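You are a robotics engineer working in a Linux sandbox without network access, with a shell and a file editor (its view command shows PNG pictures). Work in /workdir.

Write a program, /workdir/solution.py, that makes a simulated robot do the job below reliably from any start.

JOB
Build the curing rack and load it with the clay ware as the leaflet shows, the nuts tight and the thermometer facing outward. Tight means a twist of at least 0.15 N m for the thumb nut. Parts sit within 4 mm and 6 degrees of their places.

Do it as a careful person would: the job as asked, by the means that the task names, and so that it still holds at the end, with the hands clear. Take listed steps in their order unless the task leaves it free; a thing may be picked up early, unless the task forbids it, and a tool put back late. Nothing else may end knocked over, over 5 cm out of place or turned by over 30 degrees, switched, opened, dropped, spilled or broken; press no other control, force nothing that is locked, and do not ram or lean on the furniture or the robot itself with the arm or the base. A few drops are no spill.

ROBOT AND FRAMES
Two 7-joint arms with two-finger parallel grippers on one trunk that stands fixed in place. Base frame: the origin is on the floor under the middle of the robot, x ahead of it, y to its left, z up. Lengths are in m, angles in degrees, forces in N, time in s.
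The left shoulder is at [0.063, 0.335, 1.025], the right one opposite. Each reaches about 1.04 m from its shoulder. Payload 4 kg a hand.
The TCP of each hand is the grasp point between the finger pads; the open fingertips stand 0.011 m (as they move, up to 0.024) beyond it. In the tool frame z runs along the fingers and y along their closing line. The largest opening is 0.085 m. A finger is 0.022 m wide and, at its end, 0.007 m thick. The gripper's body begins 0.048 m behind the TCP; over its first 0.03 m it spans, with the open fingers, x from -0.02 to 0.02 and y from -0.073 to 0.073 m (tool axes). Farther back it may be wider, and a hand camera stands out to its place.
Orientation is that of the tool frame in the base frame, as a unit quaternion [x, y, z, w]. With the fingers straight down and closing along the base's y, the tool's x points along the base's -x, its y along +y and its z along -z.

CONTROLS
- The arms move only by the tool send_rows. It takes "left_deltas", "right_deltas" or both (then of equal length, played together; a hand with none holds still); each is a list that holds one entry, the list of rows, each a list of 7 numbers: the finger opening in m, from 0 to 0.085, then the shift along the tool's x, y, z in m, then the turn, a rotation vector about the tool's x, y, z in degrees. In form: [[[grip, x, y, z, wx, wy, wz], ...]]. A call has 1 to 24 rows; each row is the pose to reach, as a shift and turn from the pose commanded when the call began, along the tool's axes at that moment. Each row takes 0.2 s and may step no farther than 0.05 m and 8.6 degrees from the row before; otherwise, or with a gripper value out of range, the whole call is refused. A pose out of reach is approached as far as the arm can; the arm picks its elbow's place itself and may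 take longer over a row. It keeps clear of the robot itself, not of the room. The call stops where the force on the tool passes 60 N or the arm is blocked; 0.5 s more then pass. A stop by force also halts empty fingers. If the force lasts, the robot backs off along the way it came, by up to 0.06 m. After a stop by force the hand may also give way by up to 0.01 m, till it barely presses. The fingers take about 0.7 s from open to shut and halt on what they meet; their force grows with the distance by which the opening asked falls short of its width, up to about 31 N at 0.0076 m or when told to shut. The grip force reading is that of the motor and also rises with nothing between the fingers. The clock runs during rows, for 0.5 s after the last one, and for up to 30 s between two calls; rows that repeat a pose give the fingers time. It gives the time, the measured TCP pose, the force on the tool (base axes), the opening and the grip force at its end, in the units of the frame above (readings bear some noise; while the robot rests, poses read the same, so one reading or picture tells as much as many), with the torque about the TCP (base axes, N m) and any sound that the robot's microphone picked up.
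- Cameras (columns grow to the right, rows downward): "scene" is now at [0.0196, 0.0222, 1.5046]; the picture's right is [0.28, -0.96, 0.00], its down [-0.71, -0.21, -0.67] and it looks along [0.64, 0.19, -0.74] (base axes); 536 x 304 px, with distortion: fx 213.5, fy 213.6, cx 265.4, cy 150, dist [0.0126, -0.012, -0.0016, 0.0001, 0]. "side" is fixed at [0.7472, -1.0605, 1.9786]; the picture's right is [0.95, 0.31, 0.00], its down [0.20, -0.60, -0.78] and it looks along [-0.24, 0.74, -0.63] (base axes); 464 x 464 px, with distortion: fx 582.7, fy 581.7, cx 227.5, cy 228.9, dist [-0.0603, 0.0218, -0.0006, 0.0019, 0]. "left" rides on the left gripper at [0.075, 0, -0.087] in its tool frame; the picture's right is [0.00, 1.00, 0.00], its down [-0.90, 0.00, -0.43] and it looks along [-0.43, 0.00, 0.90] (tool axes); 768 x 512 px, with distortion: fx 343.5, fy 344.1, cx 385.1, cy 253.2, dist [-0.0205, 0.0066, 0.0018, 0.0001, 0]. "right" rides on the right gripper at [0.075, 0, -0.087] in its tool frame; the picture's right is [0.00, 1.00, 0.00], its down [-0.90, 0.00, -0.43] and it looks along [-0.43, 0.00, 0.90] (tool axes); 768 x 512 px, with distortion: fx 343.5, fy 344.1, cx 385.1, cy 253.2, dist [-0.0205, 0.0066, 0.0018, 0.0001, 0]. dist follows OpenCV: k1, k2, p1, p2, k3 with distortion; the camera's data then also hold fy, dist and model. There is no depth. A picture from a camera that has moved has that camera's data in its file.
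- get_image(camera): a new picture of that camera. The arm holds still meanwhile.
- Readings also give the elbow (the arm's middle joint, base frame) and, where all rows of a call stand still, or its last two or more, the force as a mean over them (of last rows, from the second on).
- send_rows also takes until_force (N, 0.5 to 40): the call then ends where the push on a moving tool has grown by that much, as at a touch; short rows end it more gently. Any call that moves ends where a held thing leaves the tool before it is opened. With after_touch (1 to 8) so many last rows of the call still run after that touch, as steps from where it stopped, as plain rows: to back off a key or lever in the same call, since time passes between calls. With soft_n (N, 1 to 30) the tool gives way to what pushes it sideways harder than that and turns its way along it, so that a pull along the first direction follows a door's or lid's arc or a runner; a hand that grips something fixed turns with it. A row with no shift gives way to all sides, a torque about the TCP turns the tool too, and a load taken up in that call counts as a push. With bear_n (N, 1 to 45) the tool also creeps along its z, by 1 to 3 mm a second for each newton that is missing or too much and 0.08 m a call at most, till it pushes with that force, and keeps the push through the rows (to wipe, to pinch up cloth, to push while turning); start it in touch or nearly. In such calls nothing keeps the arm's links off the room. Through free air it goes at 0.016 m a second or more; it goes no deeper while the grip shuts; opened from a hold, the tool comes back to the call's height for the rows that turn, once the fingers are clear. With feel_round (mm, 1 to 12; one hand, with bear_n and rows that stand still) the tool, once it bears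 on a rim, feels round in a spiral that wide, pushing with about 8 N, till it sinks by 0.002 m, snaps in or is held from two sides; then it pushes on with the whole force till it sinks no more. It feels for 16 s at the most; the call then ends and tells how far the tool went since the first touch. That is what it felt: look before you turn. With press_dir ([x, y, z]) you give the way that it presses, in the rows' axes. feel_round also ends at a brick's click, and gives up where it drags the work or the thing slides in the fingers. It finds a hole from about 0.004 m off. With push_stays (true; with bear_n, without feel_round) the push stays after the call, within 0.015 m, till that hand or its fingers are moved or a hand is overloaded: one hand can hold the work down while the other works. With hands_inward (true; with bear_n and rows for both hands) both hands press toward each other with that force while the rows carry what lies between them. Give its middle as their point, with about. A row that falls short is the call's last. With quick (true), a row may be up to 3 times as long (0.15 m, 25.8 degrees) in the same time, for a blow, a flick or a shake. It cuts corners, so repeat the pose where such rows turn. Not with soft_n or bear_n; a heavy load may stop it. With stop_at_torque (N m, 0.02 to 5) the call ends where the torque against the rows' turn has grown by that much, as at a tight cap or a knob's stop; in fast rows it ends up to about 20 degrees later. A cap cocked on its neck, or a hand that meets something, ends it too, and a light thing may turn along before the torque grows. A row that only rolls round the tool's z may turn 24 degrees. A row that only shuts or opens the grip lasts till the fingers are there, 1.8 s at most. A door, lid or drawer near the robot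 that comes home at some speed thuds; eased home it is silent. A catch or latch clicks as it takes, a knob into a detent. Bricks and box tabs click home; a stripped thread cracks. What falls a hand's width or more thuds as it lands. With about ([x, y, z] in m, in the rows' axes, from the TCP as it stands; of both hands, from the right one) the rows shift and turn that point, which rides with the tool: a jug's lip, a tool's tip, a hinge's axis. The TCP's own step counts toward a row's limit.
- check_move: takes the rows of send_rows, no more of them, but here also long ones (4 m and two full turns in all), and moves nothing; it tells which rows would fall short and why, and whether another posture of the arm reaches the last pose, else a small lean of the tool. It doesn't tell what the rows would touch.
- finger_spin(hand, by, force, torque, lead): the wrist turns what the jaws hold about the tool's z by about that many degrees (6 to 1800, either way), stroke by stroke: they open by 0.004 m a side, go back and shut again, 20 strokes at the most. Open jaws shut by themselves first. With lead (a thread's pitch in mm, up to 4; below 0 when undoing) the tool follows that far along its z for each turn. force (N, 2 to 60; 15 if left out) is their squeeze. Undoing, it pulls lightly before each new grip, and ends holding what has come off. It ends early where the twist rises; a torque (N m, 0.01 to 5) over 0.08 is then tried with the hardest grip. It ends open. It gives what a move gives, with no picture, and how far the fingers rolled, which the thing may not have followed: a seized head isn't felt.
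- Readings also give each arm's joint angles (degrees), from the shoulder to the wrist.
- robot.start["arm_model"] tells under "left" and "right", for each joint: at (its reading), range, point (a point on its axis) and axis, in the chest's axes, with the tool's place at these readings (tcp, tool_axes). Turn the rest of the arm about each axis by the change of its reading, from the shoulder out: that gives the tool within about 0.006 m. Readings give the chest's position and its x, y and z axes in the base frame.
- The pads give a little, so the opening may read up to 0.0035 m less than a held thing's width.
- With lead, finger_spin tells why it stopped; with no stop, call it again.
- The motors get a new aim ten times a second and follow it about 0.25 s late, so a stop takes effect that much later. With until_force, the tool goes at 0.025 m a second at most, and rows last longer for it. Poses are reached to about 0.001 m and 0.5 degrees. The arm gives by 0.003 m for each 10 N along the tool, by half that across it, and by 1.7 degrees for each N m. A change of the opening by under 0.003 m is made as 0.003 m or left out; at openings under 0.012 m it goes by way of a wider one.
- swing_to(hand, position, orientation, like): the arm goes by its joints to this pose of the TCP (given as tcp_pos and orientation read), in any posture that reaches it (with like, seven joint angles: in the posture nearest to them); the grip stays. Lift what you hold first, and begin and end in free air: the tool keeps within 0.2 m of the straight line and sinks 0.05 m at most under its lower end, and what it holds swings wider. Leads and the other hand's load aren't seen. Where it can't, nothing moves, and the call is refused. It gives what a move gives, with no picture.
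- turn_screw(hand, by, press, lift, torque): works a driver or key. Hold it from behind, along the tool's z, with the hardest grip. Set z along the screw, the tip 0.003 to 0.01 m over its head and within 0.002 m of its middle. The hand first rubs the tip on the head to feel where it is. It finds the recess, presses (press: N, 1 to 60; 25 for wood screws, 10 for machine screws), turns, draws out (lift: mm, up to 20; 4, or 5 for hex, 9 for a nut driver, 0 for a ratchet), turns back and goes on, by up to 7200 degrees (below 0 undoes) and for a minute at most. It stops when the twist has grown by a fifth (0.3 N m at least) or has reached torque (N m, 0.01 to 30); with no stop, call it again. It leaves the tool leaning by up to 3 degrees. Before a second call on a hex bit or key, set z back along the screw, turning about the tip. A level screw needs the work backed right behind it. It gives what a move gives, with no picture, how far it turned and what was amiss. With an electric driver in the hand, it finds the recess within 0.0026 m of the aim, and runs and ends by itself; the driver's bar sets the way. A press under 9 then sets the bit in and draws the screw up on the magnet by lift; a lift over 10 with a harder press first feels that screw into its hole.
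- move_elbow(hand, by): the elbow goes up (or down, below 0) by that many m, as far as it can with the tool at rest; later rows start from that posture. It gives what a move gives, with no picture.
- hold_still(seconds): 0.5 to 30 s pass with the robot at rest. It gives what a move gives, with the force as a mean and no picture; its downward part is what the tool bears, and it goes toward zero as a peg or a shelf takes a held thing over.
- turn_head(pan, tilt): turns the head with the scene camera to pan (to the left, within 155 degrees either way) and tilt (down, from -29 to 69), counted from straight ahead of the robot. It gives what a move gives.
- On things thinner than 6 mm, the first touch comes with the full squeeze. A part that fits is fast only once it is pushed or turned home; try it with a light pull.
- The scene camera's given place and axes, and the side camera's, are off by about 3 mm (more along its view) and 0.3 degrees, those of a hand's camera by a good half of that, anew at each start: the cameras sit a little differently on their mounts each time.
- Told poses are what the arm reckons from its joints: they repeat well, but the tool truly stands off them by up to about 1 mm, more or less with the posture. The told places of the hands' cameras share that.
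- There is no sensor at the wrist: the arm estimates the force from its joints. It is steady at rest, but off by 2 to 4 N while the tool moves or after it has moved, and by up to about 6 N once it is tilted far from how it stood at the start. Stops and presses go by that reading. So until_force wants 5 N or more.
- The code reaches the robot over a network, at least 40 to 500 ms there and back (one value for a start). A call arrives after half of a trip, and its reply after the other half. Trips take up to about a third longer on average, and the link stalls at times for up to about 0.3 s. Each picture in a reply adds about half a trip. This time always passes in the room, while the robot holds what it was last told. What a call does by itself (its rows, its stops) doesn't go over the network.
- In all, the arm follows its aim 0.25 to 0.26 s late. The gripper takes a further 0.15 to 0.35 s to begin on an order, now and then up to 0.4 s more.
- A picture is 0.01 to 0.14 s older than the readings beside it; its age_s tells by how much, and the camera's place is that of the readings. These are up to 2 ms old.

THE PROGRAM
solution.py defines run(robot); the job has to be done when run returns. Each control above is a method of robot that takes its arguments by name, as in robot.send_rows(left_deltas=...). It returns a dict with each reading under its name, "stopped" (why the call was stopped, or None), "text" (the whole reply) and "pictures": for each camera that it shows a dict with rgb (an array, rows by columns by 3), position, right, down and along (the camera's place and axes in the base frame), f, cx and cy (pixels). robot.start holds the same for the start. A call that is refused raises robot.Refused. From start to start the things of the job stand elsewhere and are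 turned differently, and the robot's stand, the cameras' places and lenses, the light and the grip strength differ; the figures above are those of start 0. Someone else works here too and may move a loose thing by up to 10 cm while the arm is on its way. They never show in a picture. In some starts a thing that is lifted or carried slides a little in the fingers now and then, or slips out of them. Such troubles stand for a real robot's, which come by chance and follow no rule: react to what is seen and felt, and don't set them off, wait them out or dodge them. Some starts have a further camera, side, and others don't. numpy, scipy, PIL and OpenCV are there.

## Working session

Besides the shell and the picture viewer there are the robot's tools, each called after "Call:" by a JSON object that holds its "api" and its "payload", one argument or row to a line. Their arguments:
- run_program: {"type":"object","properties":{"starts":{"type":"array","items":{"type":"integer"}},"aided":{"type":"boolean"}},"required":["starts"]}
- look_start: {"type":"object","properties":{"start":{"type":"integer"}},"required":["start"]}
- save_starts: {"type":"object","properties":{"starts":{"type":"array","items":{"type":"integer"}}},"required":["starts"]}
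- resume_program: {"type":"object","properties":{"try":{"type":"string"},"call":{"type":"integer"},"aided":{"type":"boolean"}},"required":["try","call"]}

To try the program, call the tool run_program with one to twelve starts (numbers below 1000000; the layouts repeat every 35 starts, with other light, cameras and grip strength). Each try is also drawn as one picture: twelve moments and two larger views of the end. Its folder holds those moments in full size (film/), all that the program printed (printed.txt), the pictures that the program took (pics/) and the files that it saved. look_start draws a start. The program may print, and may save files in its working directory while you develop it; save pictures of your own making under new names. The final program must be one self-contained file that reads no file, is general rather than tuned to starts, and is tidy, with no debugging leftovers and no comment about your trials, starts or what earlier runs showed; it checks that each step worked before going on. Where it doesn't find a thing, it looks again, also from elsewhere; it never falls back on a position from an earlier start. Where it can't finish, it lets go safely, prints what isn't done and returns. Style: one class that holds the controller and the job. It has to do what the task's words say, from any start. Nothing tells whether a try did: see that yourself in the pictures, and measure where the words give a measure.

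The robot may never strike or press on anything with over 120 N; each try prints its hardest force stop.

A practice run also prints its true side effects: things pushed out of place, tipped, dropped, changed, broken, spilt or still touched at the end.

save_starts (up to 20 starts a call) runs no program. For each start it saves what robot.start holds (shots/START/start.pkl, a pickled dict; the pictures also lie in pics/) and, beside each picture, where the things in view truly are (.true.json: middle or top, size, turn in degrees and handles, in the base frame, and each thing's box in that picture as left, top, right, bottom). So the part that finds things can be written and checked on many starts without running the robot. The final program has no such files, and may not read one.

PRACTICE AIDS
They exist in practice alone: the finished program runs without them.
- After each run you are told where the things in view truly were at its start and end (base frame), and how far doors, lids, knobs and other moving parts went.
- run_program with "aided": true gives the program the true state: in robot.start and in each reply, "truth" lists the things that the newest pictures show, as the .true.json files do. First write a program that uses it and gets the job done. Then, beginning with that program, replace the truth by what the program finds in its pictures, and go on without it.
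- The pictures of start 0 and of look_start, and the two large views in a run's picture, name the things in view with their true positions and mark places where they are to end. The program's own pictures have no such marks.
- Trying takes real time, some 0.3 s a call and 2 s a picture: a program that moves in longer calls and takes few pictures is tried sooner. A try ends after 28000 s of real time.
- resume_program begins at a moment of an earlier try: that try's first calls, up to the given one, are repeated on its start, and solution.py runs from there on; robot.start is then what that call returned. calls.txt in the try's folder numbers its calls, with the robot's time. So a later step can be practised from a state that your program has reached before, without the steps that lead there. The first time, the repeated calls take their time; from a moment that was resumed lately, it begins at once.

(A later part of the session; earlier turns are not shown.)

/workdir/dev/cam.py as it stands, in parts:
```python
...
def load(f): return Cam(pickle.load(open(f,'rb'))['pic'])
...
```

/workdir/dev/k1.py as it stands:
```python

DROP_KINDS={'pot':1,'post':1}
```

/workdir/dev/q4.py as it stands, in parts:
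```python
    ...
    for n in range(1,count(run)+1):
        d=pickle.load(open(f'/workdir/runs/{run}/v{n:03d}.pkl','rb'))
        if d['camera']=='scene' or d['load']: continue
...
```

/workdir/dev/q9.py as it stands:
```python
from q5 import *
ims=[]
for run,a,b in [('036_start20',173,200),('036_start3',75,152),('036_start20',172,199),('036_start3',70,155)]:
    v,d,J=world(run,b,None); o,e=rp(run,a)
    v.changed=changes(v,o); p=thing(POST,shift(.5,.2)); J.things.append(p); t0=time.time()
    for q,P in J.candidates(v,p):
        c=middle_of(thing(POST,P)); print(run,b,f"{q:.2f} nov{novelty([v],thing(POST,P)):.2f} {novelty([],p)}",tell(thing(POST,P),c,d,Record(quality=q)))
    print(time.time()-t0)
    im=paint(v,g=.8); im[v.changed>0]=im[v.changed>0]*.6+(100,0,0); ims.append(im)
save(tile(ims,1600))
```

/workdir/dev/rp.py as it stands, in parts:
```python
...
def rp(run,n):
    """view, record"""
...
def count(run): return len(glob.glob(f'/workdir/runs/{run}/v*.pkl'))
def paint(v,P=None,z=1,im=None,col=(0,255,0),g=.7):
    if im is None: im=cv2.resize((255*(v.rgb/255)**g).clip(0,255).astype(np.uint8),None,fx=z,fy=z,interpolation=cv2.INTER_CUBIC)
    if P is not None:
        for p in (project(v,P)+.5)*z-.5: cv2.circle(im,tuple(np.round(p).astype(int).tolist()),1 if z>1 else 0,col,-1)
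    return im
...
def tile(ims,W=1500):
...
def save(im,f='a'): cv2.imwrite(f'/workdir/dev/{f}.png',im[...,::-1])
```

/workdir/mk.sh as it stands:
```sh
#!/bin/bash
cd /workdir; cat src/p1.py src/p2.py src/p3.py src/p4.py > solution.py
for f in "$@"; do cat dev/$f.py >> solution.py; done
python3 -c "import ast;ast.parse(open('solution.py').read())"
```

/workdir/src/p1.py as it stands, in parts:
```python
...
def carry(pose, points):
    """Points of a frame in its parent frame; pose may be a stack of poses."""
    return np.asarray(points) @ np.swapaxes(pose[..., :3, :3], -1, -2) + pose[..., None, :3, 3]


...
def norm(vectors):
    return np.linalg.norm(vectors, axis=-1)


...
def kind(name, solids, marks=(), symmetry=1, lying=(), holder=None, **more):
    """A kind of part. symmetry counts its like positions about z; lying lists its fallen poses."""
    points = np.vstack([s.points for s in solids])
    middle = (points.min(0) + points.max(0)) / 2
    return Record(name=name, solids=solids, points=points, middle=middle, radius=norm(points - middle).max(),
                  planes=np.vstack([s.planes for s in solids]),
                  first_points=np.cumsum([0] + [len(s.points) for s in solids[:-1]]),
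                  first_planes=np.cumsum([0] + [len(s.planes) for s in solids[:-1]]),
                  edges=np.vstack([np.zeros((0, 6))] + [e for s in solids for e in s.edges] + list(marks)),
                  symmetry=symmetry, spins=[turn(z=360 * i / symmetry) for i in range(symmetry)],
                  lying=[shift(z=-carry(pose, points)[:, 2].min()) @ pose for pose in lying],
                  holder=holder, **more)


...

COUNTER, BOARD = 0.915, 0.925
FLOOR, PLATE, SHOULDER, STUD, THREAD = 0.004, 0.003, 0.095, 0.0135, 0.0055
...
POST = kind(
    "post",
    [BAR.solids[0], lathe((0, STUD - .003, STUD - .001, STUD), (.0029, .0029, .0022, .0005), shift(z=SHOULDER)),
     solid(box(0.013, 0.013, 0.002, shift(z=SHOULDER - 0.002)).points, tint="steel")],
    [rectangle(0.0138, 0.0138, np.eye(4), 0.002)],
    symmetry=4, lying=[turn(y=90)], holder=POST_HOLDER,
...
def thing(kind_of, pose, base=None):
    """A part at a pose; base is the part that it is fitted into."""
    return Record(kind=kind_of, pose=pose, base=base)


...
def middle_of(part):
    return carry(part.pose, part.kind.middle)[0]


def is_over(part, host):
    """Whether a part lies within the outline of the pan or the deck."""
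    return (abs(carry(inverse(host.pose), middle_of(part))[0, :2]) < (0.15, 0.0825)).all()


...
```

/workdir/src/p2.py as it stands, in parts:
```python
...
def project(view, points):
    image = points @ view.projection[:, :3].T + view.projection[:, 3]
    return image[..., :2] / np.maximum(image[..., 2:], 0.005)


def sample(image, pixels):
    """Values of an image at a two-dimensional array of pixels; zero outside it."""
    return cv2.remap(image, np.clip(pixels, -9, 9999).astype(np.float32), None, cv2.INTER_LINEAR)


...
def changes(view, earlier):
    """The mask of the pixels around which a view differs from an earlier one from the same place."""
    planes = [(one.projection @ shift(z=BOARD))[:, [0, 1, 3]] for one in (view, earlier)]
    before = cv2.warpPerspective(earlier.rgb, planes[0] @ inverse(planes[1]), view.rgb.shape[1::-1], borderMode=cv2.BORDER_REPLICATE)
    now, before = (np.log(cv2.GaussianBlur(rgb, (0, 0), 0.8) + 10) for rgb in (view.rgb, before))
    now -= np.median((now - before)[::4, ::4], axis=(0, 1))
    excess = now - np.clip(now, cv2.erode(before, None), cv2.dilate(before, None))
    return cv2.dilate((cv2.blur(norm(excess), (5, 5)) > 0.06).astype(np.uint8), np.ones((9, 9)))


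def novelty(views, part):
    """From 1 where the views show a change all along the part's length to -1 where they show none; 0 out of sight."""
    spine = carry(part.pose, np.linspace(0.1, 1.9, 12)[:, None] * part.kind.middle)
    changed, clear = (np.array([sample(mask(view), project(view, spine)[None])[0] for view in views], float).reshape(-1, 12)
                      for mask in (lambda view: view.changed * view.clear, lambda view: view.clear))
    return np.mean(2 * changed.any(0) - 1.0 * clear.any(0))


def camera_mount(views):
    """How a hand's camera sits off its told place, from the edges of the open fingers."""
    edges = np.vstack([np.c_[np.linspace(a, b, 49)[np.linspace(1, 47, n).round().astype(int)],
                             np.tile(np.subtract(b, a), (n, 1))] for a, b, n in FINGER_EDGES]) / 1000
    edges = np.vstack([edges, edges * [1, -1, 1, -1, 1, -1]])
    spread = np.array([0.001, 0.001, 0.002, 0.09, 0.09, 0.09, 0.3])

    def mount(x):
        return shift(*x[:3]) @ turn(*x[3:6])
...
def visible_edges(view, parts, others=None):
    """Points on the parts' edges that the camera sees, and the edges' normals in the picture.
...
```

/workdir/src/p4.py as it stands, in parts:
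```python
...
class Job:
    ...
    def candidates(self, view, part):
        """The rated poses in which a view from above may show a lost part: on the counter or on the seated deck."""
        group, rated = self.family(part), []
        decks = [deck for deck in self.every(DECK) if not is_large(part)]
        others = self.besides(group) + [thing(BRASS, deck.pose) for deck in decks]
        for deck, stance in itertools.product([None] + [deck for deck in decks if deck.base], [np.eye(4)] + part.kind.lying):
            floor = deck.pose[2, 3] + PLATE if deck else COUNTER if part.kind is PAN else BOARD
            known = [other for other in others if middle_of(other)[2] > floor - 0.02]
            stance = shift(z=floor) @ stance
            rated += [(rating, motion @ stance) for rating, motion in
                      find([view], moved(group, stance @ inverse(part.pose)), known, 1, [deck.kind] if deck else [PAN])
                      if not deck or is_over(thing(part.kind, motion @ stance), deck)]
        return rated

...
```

View /workdir/dev/a.png

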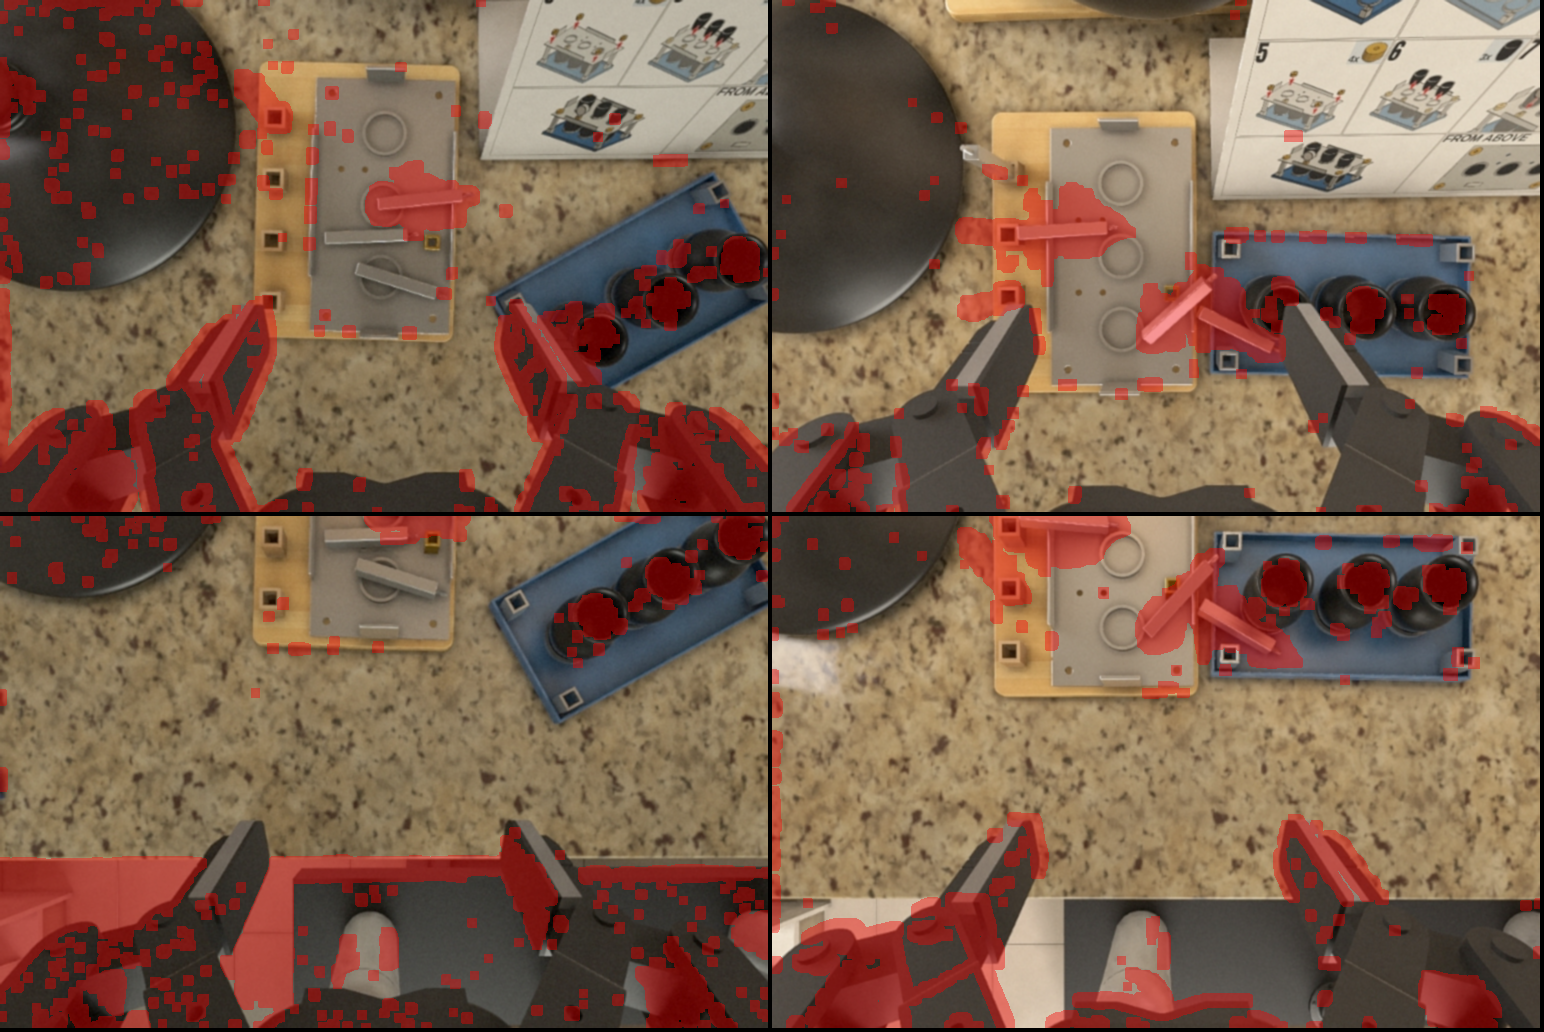

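```bash
cd /workdir; cat > dev/sub.py <<'E'
def sub(f,a,b):
    s=open(f).read(); assert s.count(a)==1,(f,a,s.count(a)); open(f,'w').write(s.replace(a,b))
def between(f,a,b,new):
    s=open(f).read(); i=s.index(a); j=s.index(b,i); open(f,'w').write(s[:i]+new+s[j:])
p1,p2,p3,p4=[f'/workdir/src/p{i}.py' for i in (1,2,3,4)]
E
cd dev; python3 - <<'E'
from sub import *
sub(p2,"(0, 0), 0.8) + 10)","(0, 0), 0.8) + 25)")
sub(p2,"(cv2.blur(norm(excess), (5, 5)) > 0.06).astype(np.uint8), np.ones((9, 9)))","(cv2.blur(norm(excess), (9, 9)) > 0.04).astype(np.uint8), np.ones((7, 7)))")
between(p2,"def novelty","def camera_mount",'''def novelty(views, part):
    """From 1 where the views show a change all along the part's length to -1 where they show none; 0 out of sight."""
    spine = carry(part.pose, np.linspace(0.1, 1.9, 12)[:, None] * part.kind.middle)
    changed = seen = np.zeros(12, bool)
    for view in views:
        pixels = project(view, spine)[None]
        seen, changed = seen | (sample(view.clear, pixels) > 0), changed | (sample(view.changed, pixels) > 0)
    return np.mean(2.0 * changed - seen)


''')
sub(p2,"    return cv2.dilate((cv2.blur(norm(excess)","    return view.clear * cv2.dilate((cv2.blur(norm(excess)")
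sub(p4,"[None] + [deck for deck in decks if deck.base], [np.eye(4)]","[None] + decks, [np.eye(4)]")
sub(p4,"on the counter or on the seated deck.","on the counter or on the deck.")
sub(p4,'''                      if not deck or is_over(thing(part.kind, motion @ stance), deck)]
        return rated''','''                      if not deck or is_over(thing(part.kind, motion @ stance), deck)]
        return [(rating, pose) for rating, pose in rated if middle_of(thing(part.kind, pose))[0] > COUNTER_EDGE]''')
sub(p1,"COUNTER, BOARD = 0.915, 0.925","COUNTER, BOARD, COUNTER_EDGE = 0.915, 0.925, 0.22")
E
export OMP_NUM_THREADS=1 OPENBLAS_NUM_THREADS=1; sed -i 's/for q,P in J.candidates(v,p):/for q,P in sorted(J.candidates(v,p),key=lambda l:-l[0]-novelty([v],thing(POST,l[1]))\/2)[:4]:/' q9.py; python3 q9.py; grep -n "counter\|edge" ../shots/0/*/000_scene.true.json 2>/dev/null | head -3; cat mkres.py
```

```text
036_start20 200 1.04 nov1.00 0.0 along-15.4 off10.9 t  90/80 q1.04
036_start20 200 0.79 nov0.08 0.0 along257.7 off382.3 t  90/90 q0.79
036_start20 200 0.31 nov1.00 0.0 along 36.4 off12.0 t   0/80 q0.31
036_start20 200 0.20 nov1.00 0.0 along 44.3 off178.7 t   0/90 q0.20
1.8099427223205566
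036_start3 152 1.22 nov1.00 0.0 along -0.8 off15.2 t  90/77 q1.22
036_start3 152 1.00 nov1.00 0.0 along  7.5 off20.6 t  90/104 q1.00
036_start3 152 0.98 nov1.00 0.0 along 30.2 off18.0 t  90/77 q0.98
036_start3 152 1.03 nov0.83 0.0 along  1.3 off 6.1 t  90/98 q1.03
1.6998908519744873
036_start20 199 0.89 nov1.00 0.0 along-344.9 off321.9 t  90/90 q0.89
036_start20 199 0.46 nov1.00 0.0 along 39.2 off345.7 t   0/90 q0.46
036_start20 199 0.60 nov0.17 0.0 along 39.2 off518.5 t   0/90 q0.60
036_start20 199 0.91 nov-1.00 0.0 along 60.5 off319.8 t  90/0 q0.91
1.507568120956421
036_start3 155 1.30 nov1.00 0.0 along 16.0 off 0.6 t  90/98 q1.30
036_start3 155 1.08 nov0.67 0.0 along 17.6 off 5.8 t  90/98 q1.08
036_start3 155 0.82 nov1.00 0.0 along 32.2 off24.6 t   0/77 q0.82
036_start3 155 0.65 nov1.00 0.0 along 30.3 off52.1 t   0/77 q0.65
1.8463561534881592
"""mkres.py run snapshotfile [experiment.py] : builds solution.py that resumes from a snapshot"""
import sys,pickle,base64,subprocess,zlib
run,name=sys.argv[1:3]
d=pickle.load(open(f'/workdir/runs/{run}/{name}.pkl','rb'))
call=d.get('call') or int(name[1:])
d={k:d[k] for k in('things','seats','mounts','opening','load')}
blob=base64.b64encode(zlib.compress(pickle.dumps(d))).decode()
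open('/workdir/dev/res.py','w').write(f'''
import base64, zlib
SNAP = pickle.loads(zlib.decompress(base64.b64decode("{blob}")))
def restore(self):
    DEV.job = self; DEV.calls = {call}
    self.state['clock'] = 0
    self.order("hold_still", seconds=0.5)
    self.things = [thing(globals()[n], p) for n, p, b in SNAP['things']]
    for t, (n, p, b) in zip(self.things, SNAP['things']): t.base = None if b is None else self.things[b]
    self.seats = [Record(kind=globals()[k], host=self.things[h], offset=o, part=None if p is None else self.things[p], **m) for k, h, o, p, m in SNAP['seats']]
    self.mount, self.opening = SNAP['mounts'], SNAP['opening']
    if SNAP['load']:
        i, hand, grip, first, origin = SNAP['load']
        self.load = Record(part=self.things[i], hand=hand, grip=grip, first_grip=first, origin=origin)
Job.survey = restore
Job.lay_out_seats = lambda self: None
''')
subprocess.run(['/workdir/mk.sh','hooks','res']+sys.argv[3:])
print('resume at call',call)
```

```bash
cd /workdir; printf "\nDROP_KINDS={'post':1}\n" > dev/k1.py; ./mk.sh hooks k1 x6
```

```text
(no output)
```

Call:
{"api": "run_program", "payload": {
  "starts": [3,20],
  "aided": true
}}

```text
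start 3: the program ran to its end; ended at 1532 s after 604 calls; force stops 0; side effects: none; picture: runs/037_start3/film.png
truly, at the start (base frame, m): blue oven pan middle [0.47, 0.042, 0.929], turned -91.0 degrees; upper deck middle [0.595, 0.342, 0.941], turned 0.0 degrees; square post middle [0.48, 0.467, 0.979], turned -90.0 degrees; square post middle [0.55, 0.467, 0.979], turned -90.0 degrees; square post middle [0.62, 0.467, 0.979], turned -90.0 degrees; square post middle [0.69, 0.467, 0.979], turned -90.0 degrees; little clay pot middle [0.462, -0.215, 0.955], turned -164.0 degrees; clay beaker middle [0.495, -0.342, 0.951], turned -90.0 degrees; little clay pot middle [0.599, -0.248, 0.955], turned -90.0 degrees; clay beaker middle [0.582, -0.347, 0.951], turned 9.0 degrees; little clay pot middle [0.703, -0.248, 0.955], turned -90.0 degrees; clay beaker middle [0.728, -0.336, 0.951], turned 167.0 degrees; oven thermometer middle [0.73, -0.408, 0.958], turned -90.0 degrees; thumb nut middle [0.485, -0.413, 0.932], turned -90.0 degrees; thumb nut middle [0.543, -0.413, 0.932], turned -90.0 degrees; thumb nut middle [0.601, -0.413, 0.932], turned -90.0 degrees
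truly, at the end (base frame, m): blue oven pan middle [0.47, 0.042, 0.929], turned -91.0 degrees; upper deck middle [0.595, 0.342, 0.941], turned 0.0 degrees; square post middle [0.532, -0.091, 0.973], turned 89.0 degrees; square post middle [0.346, -0.082, 0.922], turned -12.0 degrees; square post middle [0.535, 0.173, 0.973], turned -90.0 degrees; square post middle [0.421, 0.112, 0.926], turned -162.0 degrees; little clay pot middle [0.472, 0.126, 0.949], turned -134.0 degrees; clay beaker middle [0.495, -0.342, 0.951], turned -90.0 degrees; little clay pot middle [0.471, 0.042, 0.949], turned -45.0 degrees; clay beaker middle [0.582, -0.347, 0.951], turned 9.0 degrees; little clay pot middle [0.469, -0.04, 0.949], turned -15.0 degrees; clay beaker middle [0.728, -0.336, 0.951], turned 167.0 degrees; oven thermometer middle [0.73, -0.408, 0.958], turned -90.0 degrees; thumb nut middle [0.485, -0.413, 0.932], turned -90.0 degrees; thumb nut middle [0.543, -0.413, 0.932], turned -90.0 degrees; thumb nut middle [0.601, -0.413, 0.932], turned -90.0 degrees
seek [0.51 0.15 1.07] post(0.5801,0.2273,0.9219 y27.6 t90.0) err[1.1,1.3,-0.1 y-0.4 T90] 27s v33-36
seek [ 0.39 -0.09  1.05] post(0.3949,-0.0493,0.9244 y91.9 t90.0) err[48.9,32.7,2.4 y13.9 T90] 25s v57-60
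seek None post(0.4544,0.4414,0.9226 y89.5 t91.0) err[-165.6,-25.6,-56.4 y-0.5 T0] 294s v62-92
trying again: no hand can bring the post to its seat
trying again: no hand can bring the post to its seat
trying again: no hand can bring the post to its seat
trying again: no hand can bring the post to its seat
trying again: no hand can bring the post to its seat
trying again: no hand can bring the post to its seat
trying again: no hand can bring the post to its seat
trying again: no hand can bring the post to its seat
trying again: no hand can bring the post to its seat
trying again: no hand can bring the post to its seat
trying again: no hand can bring the post to its seat
trying again: no hand can bring the post to its seat
FAILED a post can't be fitted
seek [0.6  0.38 1.07] post(0.6107,0.4344,0.9790 y82.8 t0.0) err[0.7,1.4,0.0 y-1.2 T0] 24s v121-124
seek [0.4  0.16 1.05] post(0.4215,0.1126,0.9257 y-99.9 t90.0) err[0.5,0.6,-0.3 y-27.9 T90] 38s v136-143
trying again: no hand can bring the post to its seat
trying again: no hand can bring the post to its seat
trying again: no hand can bring the post to its seat
trying again: no hand can bring the post to its seat
trying again: no hand can bring the post to its seat
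trying again: no hand can bring the post to its seat
trying again: no hand can bring the post to its seat
trying again: no hand can bring the post to its seat
trying again: no hand can bring the post to its seat
trying again: no hand can bring the post to its seat
trying again: no hand can bring the post to its seat
trying again: no hand can bring the post to its seat
trying again: no hand can bring the post to its seat
FAILED a post can't be fitted
end 1531.8 pics 169 cpu 443

start 20: the program ran to its end; ended at 1614 s after 682 calls; force stops 0; side effects: none; picture: runs/037_start20/film.png
truly, at the start (base frame, m): blue oven pan middle [0.549, 0.005, 0.929], turned -61.0 degrees; upper deck middle [0.656, 0.303, 0.941], turned -2.0 degrees; square post middle [0.545, 0.432, 0.979], turned -92.0 degrees; square post middle [0.615, 0.429, 0.979], turned -92.0 degrees; square post middle [0.685, 0.427, 0.979], turned -92.0 degrees; square post middle [0.755, 0.425, 0.979], turned -92.0 degrees; little clay pot middle [0.535, -0.311, 0.955], turned -90.0 degrees; clay beaker middle [0.534, -0.405, 0.951], turned -90.0 degrees; little clay pot middle [0.639, -0.312, 0.955], turned -90.0 degrees; clay beaker middle [0.638, -0.406, 0.951], turned -90.0 degrees; little clay pot middle [0.743, -0.313, 0.955], turned -90.0 degrees; clay beaker middle [0.742, -0.407, 0.951], turned -90.0 degrees; oven thermometer middle [0.769, -0.473, 0.958], turned -90.0 degrees; thumb nut middle [0.524, -0.476, 0.932], turned -90.0 degrees; thumb nut middle [0.582, -0.477, 0.932], turned -90.0 degrees; thumb nut middle [0.64, -0.477, 0.932], turned -90.0 degrees
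truly, at the end (base frame, m): blue oven pan middle [0.549, 0.005, 0.929], turned -61.0 degrees; upper deck middle [0.656, 0.303, 0.941], turned -2.0 degrees; square post middle [0.667, -0.081, 0.973], turned -151.0 degrees; square post middle [0.54, 0.151, 0.973], turned -61.0 degrees; square post middle [0.685, 0.427, 0.979], turned -92.0 degrees; square post middle [0.429, 0.09, 0.973], turned 119.0 degrees; little clay pot middle [0.508, 0.078, 0.949], turned -31.0 degrees; clay beaker middle [0.534, -0.405, 0.951], turned -90.0 degrees; little clay pot middle [0.548, 0.005, 0.949], turned 14.0 degrees; clay beaker middle [0.638, -0.406, 0.951], turned -90.0 degrees; little clay pot middle [0.588, -0.068, 0.949], turned -16.0 degrees; clay beaker middle [0.742, -0.407, 0.951], turned -90.0 degrees; oven thermometer middle [0.769, -0.473, 0.958], turned -90.0 degrees; thumb nut middle [0.524, -0.476, 0.932], turned -90.0 degrees; thumb nut middle [0.582, -0.477, 0.932], turned -90.0 degrees; thumb nut middle [0.64, -0.477, 0.932], turned -90.0 degrees
seek [0.56 0.32 1.07] post(0.5576,0.3512,0.9818 y-4.1 t0.0) err[-0.4,0.2,-0.2 y0.9 T0] 22s v34-37
seek [ 0.55 -0.03  1.07] post(0.2177,0.4309,0.9277 y-87.8 t83.9) err[-467.3,3.9,-51.3 y4.2 T0] 193s v50-70
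trying again: the right arm doesn't reach its goal
seek None post(0.5698,0.0339,0.9269 y-111.8 t84.7) err[-8.2,-13.1,-37.1 y9.2 T40] 74s v74-83
trying again: no hand can bring the post to its seat
seek None post(0.5674,0.0440,0.9503 y59.7 t129.1) err[-10.6,-3.0,-13.7 y0.7 T40] 28s v87-90
trying again: no hand can bring the post to its seat
seek None post(0.5688,0.0341,0.9288 y-112.5 t82.6) err[-9.2,-12.9,-35.2 y8.5 T40] 31s v96-99
trying again: no hand can bring the post to its seat
seek None post(0.5718,0.0330,0.9299 y-109.3 t82.0) err[-6.2,-14.0,-34.1 y11.7 T40] 30s v102-105
trying again: no hand can bring the post to its seat
trying again: no hand can bring the post to its seat
trying again: no hand can bring the post to its seat
seek None post(0.5586,0.0373,0.9261 y-150.8 t90.0) err[-19.4,-9.7,-37.9 y-29.8 T40] 32s v112-115
FAILED a post can't be fitted
seek [0.65 0.38 1.07] post(0.5688,0.0343,0.9299 y-112.3 t81.4) err[-9.2,-12.7,-34.1 y8.7 T40] 21s v120-123
trying again: no hand can bring the post to its seat
trying again: no hand can bring the post to its seat
trying again: no hand can bring the post to its seat
seek None post(0.5696,0.0496,0.9475 y61.0 t125.3) err[-8.4,2.6,-16.5 y2.0 T40] 29s v132-135
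trying again: no hand can bring the post to its seat
seek None post(0.5601,0.0348,0.9261 y-150.7 t90.0) err[-17.9,-12.2,-37.9 y-29.7 T40] 67s v141-150
trying again: no hand can bring the post to its seat
seek None post(0.5777,0.0441,0.9615 y-106.5 t43.9) err[-0.3,-2.9,-2.5 y14.5 T40] 27s v152-155
seek [0.46 0.13 1.07] post(0.4398,0.2097,0.9219 y130.0 t90.0) err[-1.2,0.7,-0.1 y0.0 T90] 24s v172-175
end 1614.2 pics 188 cpu 347
```

```bash
cd /workdir; awk '/DROP post/{c++} c>=1' runs/037_start3/log.txt | grep -v "order until_fo=\(8\|14\).0 ->None\|measure_seat" | cut -c1-175 | awk 'NR<=75'
```

```text
  223.4 c110    DROP post [0.507 0.153 1.072]
  223.4 c110   !! drive RuntimeError('the post is not in the fingers as it should be')
  223.4 c110  empty_hand
  227.8 c112  seek post(0.5139,0.0954,1.0561 y-0.5 t0.1)
  234.3 c116   candidates v33 1.05post(0.5794,0.2315,0.9318 y27.5 t90.0) 0.75post(0.7480,0.5342,0.9793 y28.3 t0.0) 0.74post(0.4821,0.4908,0.9319 y163.8 t90.0) 0.62post(0.5137,
  242.5 c120   candidates v34 0.97post(0.5587,0.2026,0.9320 y-140.3 t90.0) 0.91post(0.4464,0.3268,0.9816 y-3.2 t0.0) 0.81post(0.5640,0.2115,0.9793 y22.7 t0.0) 0.80post(0.4392,
  242.5 c120   inspect post(0.5794,0.2315,0.9318 y27.5 t90.0)
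  251.3 c124    examine v35x1 post(0.5797,0.2275,0.9219 y27.5 t90.0) err[0.7,1.5,-0.1 y-0.5 T90] q1.56 s1.00
  255.2 c126    examine v36x2 post(0.5801,0.2273,0.9219 y27.6 t90.0) err[1.1,1.3,-0.1 y-0.4 T90] q1.48 s1.00
  255.2 c126   next_move left cost1.0 pitch90 post(0.2800,0.0000,0.9219 y-45.0 t90.0)
  255.2 c126   pick post(0.5801,0.2273,0.9219 y27.6 t90.0) left
  261.9 c128    examine v37x1 post(0.5797,0.2272,0.9219 y27.6 t90.0) err[0.7,1.2,-0.1 y-0.4 T90] q1.50 s1.00
  266.6 c131    examine v38x2 post(0.5795,0.2268,0.9219 y27.5 t90.0) err[0.5,0.8,-0.1 y-0.5 T90] q1.56 s1.00
  268.2 c133    examine v39x2 post(0.5793,0.2267,0.9219 y27.6 t90.0) err[0.3,0.7,-0.1 y-0.4 T90] q1.53 s1.00
  274.2 c135    lift v39 e[ 0.1 -0.5  0.2] w0.0141 F25.6 tilt0 left
  274.2 c135   set_down
  278.3 c137    measure_load v40 post(0.2800,-0.0000,0.9418 y-91.1 t89.6) err[0.0,-0.0,-1.2 y40.9 T90] q1.36/1.60 in[16.3  0.  20.1]
  282.9 c139    order until_fo=6.0 -> the force on the tool changed by as much as was a  z0.9407 F[0.8, -2.2, 0.7] w0.0141
  287.0 c141   inspect post(0.2803,0.0002,0.9205 y33.4 t89.9)
  289.5 c143    examine v41x1 post(0.2805,0.0007,0.9219 y-44.9 t90.0) err[0.5,0.7,-0.1 y0.1 T90] q1.35 s1.00
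  294.5 c145    examine v42x2 post(0.2804,0.0008,0.9219 y-44.9 t90.0) err[0.4,0.8,-0.1 y0.1 T90] q1.40 s1.00
  294.5 c145  fill OPEN post cpu 36
  294.5 c145   next_move right cost2.5 pitch-50 direct
  294.5 c145   pick post(0.2804,0.0008,0.9219 y-44.9 t90.0) right
  314.8 c152    examine v43x1 post(0.2813,0.0013,0.9219 y-44.4 t90.0) err[1.3,1.3,-0.1 y0.6 T90] q1.56 s1.00
  319.4 c155    examine v44x2 post(0.2809,0.0016,0.9219 y-44.7 t90.0) err[0.9,1.6,-0.1 y0.3 T90] q1.66 s1.00
  321.0 c157    examine v45x2 post(0.2809,0.0016,0.9219 y-45.1 t90.0) err[0.9,1.6,-0.1 y-0.1 T90] q1.66 s1.00
  327.0 c159    lift v45 e[-0.4 -0.1  0.8] w0.0141 F25.5 tilt40 right
  336.2 c162   measure_load v46 post(0.5166,-0.0879,1.0359 y89.7 t0.8) err[0.6,1.1,-0.1 y0.7 T1] q1.33/1.49 in[-3.5  0.  25.9]
  342.5 c167   order until_fo=6.0 -> the force on the tool changed by as much as was a  z1.0108 F[-1.8, -1.1, -1.3] w0.0141
  346.5 c170   order until_fo=6.0 -> the force on the tool changed by as much as was a  z1.0099 F[-2.0, -0.8, -1.2] w0.0141
  350.4 c173   order until_fo=6.0 -> the force on the tool changed by as much as was a  z1.0109 F[-2.3, -0.5, -1.0] w0.0141
  354.5 c176   order until_fo=6.0 -> the force on the tool changed by as much as was a  z1.0106 F[-1.2, 0.4, -1.2] w0.0141
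  358.4 c179   order until_fo=6.0 -> the force on the tool changed by as much as was a  z1.0108 F[-1.6, 0.1, -0.9] w0.0141
  362.3 c182   order until_fo=6.0 -> the force on the tool changed by as much as was a  z1.0107 F[-1.5, -0.1, -0.3] w0.0141
  366.2 c185   order until_fo=6.0 -> the force on the tool changed by as much as was a  z1.0108 F[-1.9, 0.5, -0.3] w0.0141
  368.7 c188   measure_load v49 post(0.5173,-0.0877,1.0358 y89.7 t0.8) err[0.3,0.3,-0.2 y0.7 T1] q1.26/1.47 in[-3.5 -0.  25.8]
  374.9 c193   order until_fo=6.0 -> the force on the tool changed by as much as was a  z1.0106 F[-2.1, 0.3, -0.9] w0.0141
  379.0 c196   order until_fo=6.0 -> the force on the tool changed by as much as was a  z1.0097 F[-1.5, 0.2, -1.1] w0.0141
  382.9 c199   order until_fo=6.0 -> the force on the tool changed by as much as was a  z1.0107 F[-0.1, -0.3, -1.5] w0.0141
  387.0 c202   order until_fo=6.0 -> the force on the tool changed by as much as was a  z1.0087 F[-0.9, 0.4, -1.4] w0.0141
  391.1 c205   order until_fo=6.0 -> the force on the tool changed by as much as was a  z1.0101 F[-1.0, 1.6, -1.8] w0.0141
  394.9 c208   order until_fo=6.0 -> the force on the tool changed by as much as was a  z1.0104 F[-1.9, 0.5, -0.7] w0.0141
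  398.9 c211   order until_fo=6.0 -> the force on the tool changed by as much as was a  z1.0104 F[-2.9, 0.3, -0.9] w0.0141
  402.9 c214   order until_fo=6.0 -> the force on the tool changed by as much as was a  z1.0087 F[-1.7, 0.3, -2.0] w0.0141
  406.9 c217   order until_fo=6.0 -> the force on the tool changed by as much as was a  z1.0106 F[-2.6, -0.5, -1.2] w0.0141
  410.9 c220   order until_fo=6.0 -> the force on the tool changed by as much as was a  z1.0107 F[-2.6, 0.3, -0.5] w0.0141
  414.9 c223   order until_fo=6.0 -> the force on the tool changed by as much as was a  z1.0105 F[-2.0, 0.2, -0.8] w0.0141
  419.0 c226   order until_fo=6.0 -> the force on the tool changed by as much as was a  z1.0087 F[-1.9, 0.3, -1.8] w0.0141
  423.1 c229   order until_fo=6.0 -> the force on the tool changed by as much as was a  z1.0104 F[-1.4, 0.3, -1.3] w0.0141
  427.1 c232   order until_fo=6.0 -> the force on the tool changed by as much as was a  z1.0106 F[-1.4, -0.2, -2.4] w0.0141
  431.0 c235   order until_fo=6.0 -> the force on the tool changed by as much as was a  z1.0104 F[-1.2, -0.6, -1.4] w0.0141
  438.0 c238   order until_fo=6.0 -> the force on the tool changed by as much as was a  z0.9867 F[-1.3, -0.3, -1.2] w0.0141
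  441.9 c241   examine v52x1 post(0.5323,-0.0885,0.9713 y91.0 t0.0) err[0.3,2.5,-1.7 y2.0 T0] q1.57 s0.59
  441.9 c241  fill SEATED post cpu 39
  441.9 c241   next_move left cost0.0 pitch-0 direct
  441.9 c241   pick post(0.5505,0.4702,0.9793 y0.5 t0.0) left
  456.7 c248    examine v53x1 post(0.5509,0.4688,0.9796 y0.5 t0.0) err[0.9,1.8,0.6 y0.5 T0] q1.86 s1.00
  468.7 c255    lift v55 e[0.7 0.3 0. ] w0.0141 F26.0 tilt0 left
  475.7 c258    DROP post [ 0.39  -0.087  1.054]
  475.7 c258   !! drive RuntimeError('the post is not in the fingers as it should be')
  475.7 c258  empty_hand
  480.0 c260  seek post(0.3903,-0.0879,1.0349 y-90.5 t0.1)
  487.0 c264   candidates v57 1.02post(0.3838,-0.0345,0.9319 y89.0 t90.0) 0.97post(0.3567,-0.0377,0.9792 y73.3 t0.0) 0.90post(0.3369,-0.0705,0.9319 y-168.2 t90.0) 0.86post(0.3
  495.0 c268   candidates v58 1.01post(0.3841,-0.0347,0.9319 y89.2 t90.0) 0.97post(0.4895,0.4012,0.9343 y1.8 t90.0) 0.95post(0.3849,-0.0799,0.9319 y91.3 t90.0) 0.91post(0.4521
  495.0 c268   inspect post(0.3838,-0.0345,0.9319 y89.0 t90.0)
  501.1 c270    examine v59x1 post(0.3935,-0.0522,0.9219 y89.2 t90.0) err[47.5,29.8,-0.1 y11.2 T90] q1.06 s0.58
  505.0 c272    examine v60x2 post(0.3949,-0.0493,0.9244 y91.9 t90.0) err[48.9,32.7,2.4 y13.9 T90] q0.96 s0.60
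  505.0 c272   next_move right cost1.1 pitch70 post(0.2800,0.0000,0.9219 y-45.0 t90.0)
  505.0 c272   pick post(0.3949,-0.0493,0.9244 y91.9 t90.0) right
  524.6 c279    examine v61x1 NOT post(0.3949,-0.0493,0.9244 y91.9 t90.0) err[48.9,32.7,2.4 y13.9 T90] q0.81 s0.60
  524.6 c279    seek post(0.3949,-0.0493,0.9244 y91.9 t90.0)
  539.4 c286     candidates v62 0.97post(0.3838,-0.0194,0.9319 y89.9 t90.0) 0.91post(0.3369,-0.0794,0.9319 y175.4 t90.0) 0.90post(0.3565,-0.0374,0.9792 y76.3 t0.0) 0.86post(0.
  547.0 c290     candidates v63 1.01post(0.4474,0.3260,0.9816 y22.3 t0.0) 1.01post(0.4902,0.3947,0.9342 y0.5 t90.0) 1.00post(0.3928,-0.0427,0.9319 y-67.5 t90.0) 0.85post(0.375
  547.0 c290     inspect post(0.3758,-0.0013,0.9792 y-4.8 t0.0)
```

```bash
cd /workdir/dev; export OMP_NUM_THREADS=1 OPENBLAS_NUM_THREADS=1; grep -n "candidates\|inspect\|examine" ../runs/037_start3/log.txt | awk -F: '$1>130' | cut -d: -f2 | cut -c1-130 | sed -n '12,44p'; cat > q10.py <<'E'
from rp import *
ims=[]
for run,a,b in [('037_start3',27,57),('037_start3',28,58),('037_start20',28,50),('037_start20',29,51)]:
    v,d=rp(run,b)
    a=min(range(20,34),key=lambda n:norm(np.array(pickle.load(open(f'/workdir/runs/{run}/v{n:03d}.pkl','rb'))['pic']['position'])-v.eye))
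    o,e=rp(run,a); v.changed=changes(v,o)
    im=paint(v,g=.8); im[v.changed>0]=im[v.changed>0]*.75+(60,0,0); ims.append(im)
save(tile(ims,1600))
E
python3 q10.py
```

```text
  560.0 c296      examine v65x1 NOT post(0.4902,0.3947,0.9342 y0.5 t90.0) err[-129.8,-72.3,-44.8 y0.5 T0] q0.79 s0.77
  560.0 c296     inspect post(0.3369,-0.0794,0.9319 y175.4 t90.0)
  568.2 c300      examine v66x1 NOT post(0.3369,-0.0794,0.9319 y175.4 t90.0) err[-9.1,2.6,9.9 y7.4 T90] q0.94 s0.90
  585.9 c307     candidates v67 1.17post(0.4950,0.2684,0.9342 y1.0 t90.0) 0.98post(0.4446,0.1601,0.9319 y-1.5 t90.0) 0.88post(0.44
  585.9 c307     inspect post(0.3920,-0.0492,0.9319 y89.5 t90.0)
  593.1 c309      examine v68x1 NOT post(0.3920,-0.0492,0.9319 y89.5 t90.0) err[46.0,32.8,9.9 y11.5 T90] q0.70 s0.67
  593.1 c309     inspect post(0.3565,-0.0374,0.9792 y76.3 t0.0)
  595.5 c311      examine v69x1 NOT post(0.3565,-0.0374,0.9792 y76.3 t0.0) err[10.5,44.6,57.2 y-1.7 T90] q0.80 s1.00
  595.5 c311     inspect post(0.3838,-0.0194,0.9319 y89.9 t90.0)
  597.9 c313      examine v70x1 NOT post(0.3838,-0.0194,0.9319 y89.9 t90.0) err[37.8,62.6,9.9 y11.9 T90] q0.85 s0.87
  614.5 c320     candidates v71 1.31post(0.4475,0.1713,0.9319 y-1.4 t90.0) 1.12post(0.4438,-0.0887,0.9319 y-2.1 t90.0) 0.97post(0.
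  614.5 c320     inspect post(0.3814,-0.0612,0.9792 y22.6 t0.0)
  622.1 c322      examine v72x1 NOT post(0.3814,-0.0612,0.9792 y22.6 t0.0) err[35.4,20.8,57.2 y34.6 T90] q0.52 s0.82
  622.1 c322     inspect post(0.4512,0.3596,0.9343 y-90.5 t90.0)
  629.5 c326      examine v73x1 NOT post(0.4512,0.3596,0.9343 y-90.5 t90.0) err[-168.8,-107.4,-44.7 y-0.5 T0] q0.65 s0.80
  629.5 c326     inspect post(0.4474,0.3260,0.9816 y22.3 t0.0)
  631.9 c328      examine v74x1 NOT post(0.4474,0.3260,0.9816 y22.3 t0.0) err[-172.6,-141.0,2.6 y22.3 T0] q0.53 s1.00
  645.1 c335     candidates v75 1.25post(0.4460,0.1724,0.9320 y4.5 t90.0) 1.05post(0.4438,-0.0809,0.9318 y2.7 t90.0) 0.98post(0.54
  645.1 c335     inspect post(0.5116,0.4743,0.9319 y160.8 t90.0)
  658.7 c340      examine v76x1 NOT post(0.5116,0.4743,0.9319 y160.8 t90.0) err[-108.4,7.3,-47.1 y-19.2 T0] q0.82 s0.71
  658.7 c340     inspect post(0.5481,-0.1439,0.9319 y90.1 t90.0)
  667.0 c344      examine v77x1 NOT post(0.5481,-0.1439,0.9319 y90.1 t90.0) err[16.1,-52.9,-41.1 y1.1 T0] q0.78 s0.73
  673.6 c348     candidates v78 1.06post(0.4992,-0.0667,0.9319 y-178.6 t90.0) 1.02post(0.6474,-0.0994,0.9319 y-14.1 t90.0) 1.01pos
  673.6 c348     inspect post(0.4992,-0.0667,0.9319 y-178.6 t90.0)
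  680.5 c350      examine v79x1 NOT post(0.4992,-0.0667,0.9319 y-178.6 t90.0) err[-32.8,24.3,-41.1 y2.4 T0] q0.71 s0.33
  694.3 c357     candidates v80 1.07post(0.5444,-0.1452,0.9319 y83.7 t90.0) 0.92post(0.5480,0.0282,0.9319 y-90.8 t90.0) 0.86post(0
  709.6 c364     candidates v81 1.12post(0.4509,0.3123,0.9342 y89.2 t90.0) 0.93post(0.3992,-0.0529,0.9319 y-16.3 t90.0) 0.90post(0
  709.6 c364     inspect post(0.3937,0.0044,0.9792 y-0.5 t0.0)
  719.4 c368      examine v82x1 NOT post(0.3937,0.0044,0.9792 y-0.5 t0.0) err[47.7,86.4,57.2 y11.5 T90] q0.24 s0.69
  719.4 c368     inspect post(0.4509,0.3123,0.9342 y89.2 t90.0)
  726.3 c372      examine v83x1 NOT post(0.4509,0.3123,0.9342 y89.2 t90.0) err[-169.1,-154.7,-44.8 y-0.8 T0] q0.58 s0.73
  738.6 c379     candidates v84 1.15post(0.4389,-0.0962,0.9320 y1.0 t90.0) 1.14post(0.3921,-0.0520,0.9318 y-91.2 t90.0) 0.86post(0
  738.6 c379     inspect post(0.4389,-0.0962,0.9320 y1.0 t90.0)
```

View /workdir/dev/a.png

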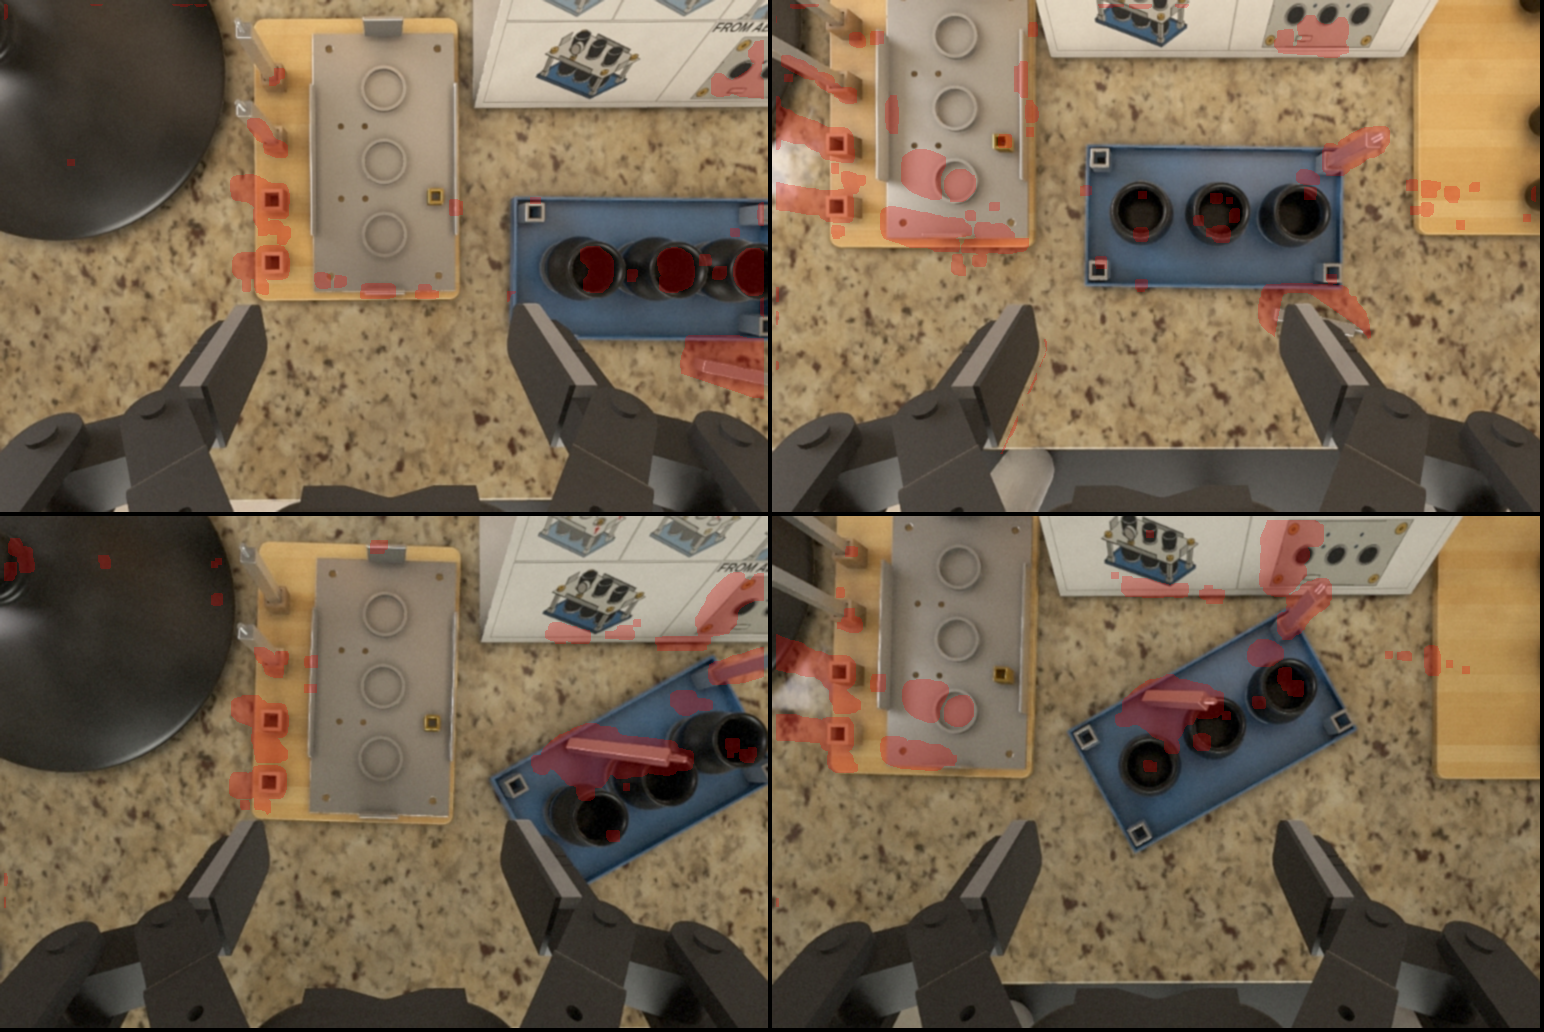

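```bash
cd /workdir/dev; export OMP_NUM_THREADS=1 OPENBLAS_NUM_THREADS=1; awk '/DROP post/{c++} c==2' ../runs/037_start20/log.txt | grep "candidates\|inspect\|examine" | cut -c1-150 | head -14; cat > q11.py <<'E'
from q5 import *
ims=[]
for run,n in [('037_start3',66),('037_start3',59),('037_start3',60),('037_start3',143),('037_start20',52),('037_start20',155)]:
    v,d=rp(run,n)
    p=[p for p in d.parts if p.kind is POST and not p.base][0]
    im=paint(v,visible_edges(v,[p],[])[0],g=.8); ims.append(im)
save(tile([cv2.resize(i,None,fx=.66,fy=.66,interpolation=cv2.INTER_AREA) for i in ims],1600))
E
python3 q11.py
```

```text
  305.7 c167   candidates v50 0.97post(0.5970,-0.0210,0.9319 y-135.9 t90.0) 0.91post(0.5557,0.0545,0.9319 y-135.4 t90.0) 0.77post(0.6854,0.3802,0.9342
  313.0 c171   candidates v51 0.92post(0.5124,0.3371,0.9342 y88.0 t90.0) 0.91post(0.6280,0.5020,0.9319 y-5.2 t90.0) 0.86post(0.5111,0.2754,0.9816 y-0.
  313.0 c171   inspect post(0.5878,0.0266,0.9319 y93.5 t90.0)
  318.2 c173    examine v52x1 NOT post(0.5878,0.0266,0.9319 y93.5 t90.0) err[9.8,-20.4,-32.1 y34.5 T40] q0.62 s0.57
  318.2 c173   inspect post(0.5124,0.3371,0.9342 y88.0 t90.0)
  324.4 c177    examine v53x1 NOT post(0.5124,0.3371,0.9342 y88.0 t90.0) err[-172.6,-89.9,-44.8 y0.0 T0] q0.69 s0.62
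  324.4 c177   inspect post(0.5557,0.0545,0.9319 y-135.4 t90.0)
  331.4 c181    examine v54x1 NOT post(0.5557,0.0545,0.9319 y-135.4 t90.0) err[-22.3,7.5,-32.1 y-14.4 T40] q0.95 s0.56
  345.7 c188   candidates v55 1.19post(0.5579,0.2347,0.9343 y-1.8 t90.0) 1.12post(0.5940,-0.1286,0.9319 y24.7 t90.0) 1.05post(0.4357,-0.2851,0.9319 y-
  345.7 c188   inspect post(0.5764,0.0758,0.9792 y3.0 t0.0)
  355.6 c192    examine v56x1 post(0.5756,0.0467,0.9733 y-16.3 t0.0) err[-2.4,-0.3,9.3 y14.7 T40] q1.10 s0.68
  359.7 c194    examine v57x2 NOT post(0.5756,0.0467,0.9733 y-16.3 t0.0) err[-2.4,-0.3,9.3 y14.7 T40] q0.54 s0.65
  365.8 c198   candidates v58 1.02post(0.6400,-0.1739,0.9320 y-48.9 t90.0) 0.84post(0.2418,0.1900,0.9319 y-88.7 t90.0) 0.82post(0.5565,0.2269,0.9343 y
  384.1 c205   candidates v59 1.14post(0.5910,-0.1280,0.9318 y20.6 t90.0) 1.01post(0.4352,0.0483,0.9319 y-65.7 t90.0) 0.91post(0.5458,0.3838,0.9342 y-
```

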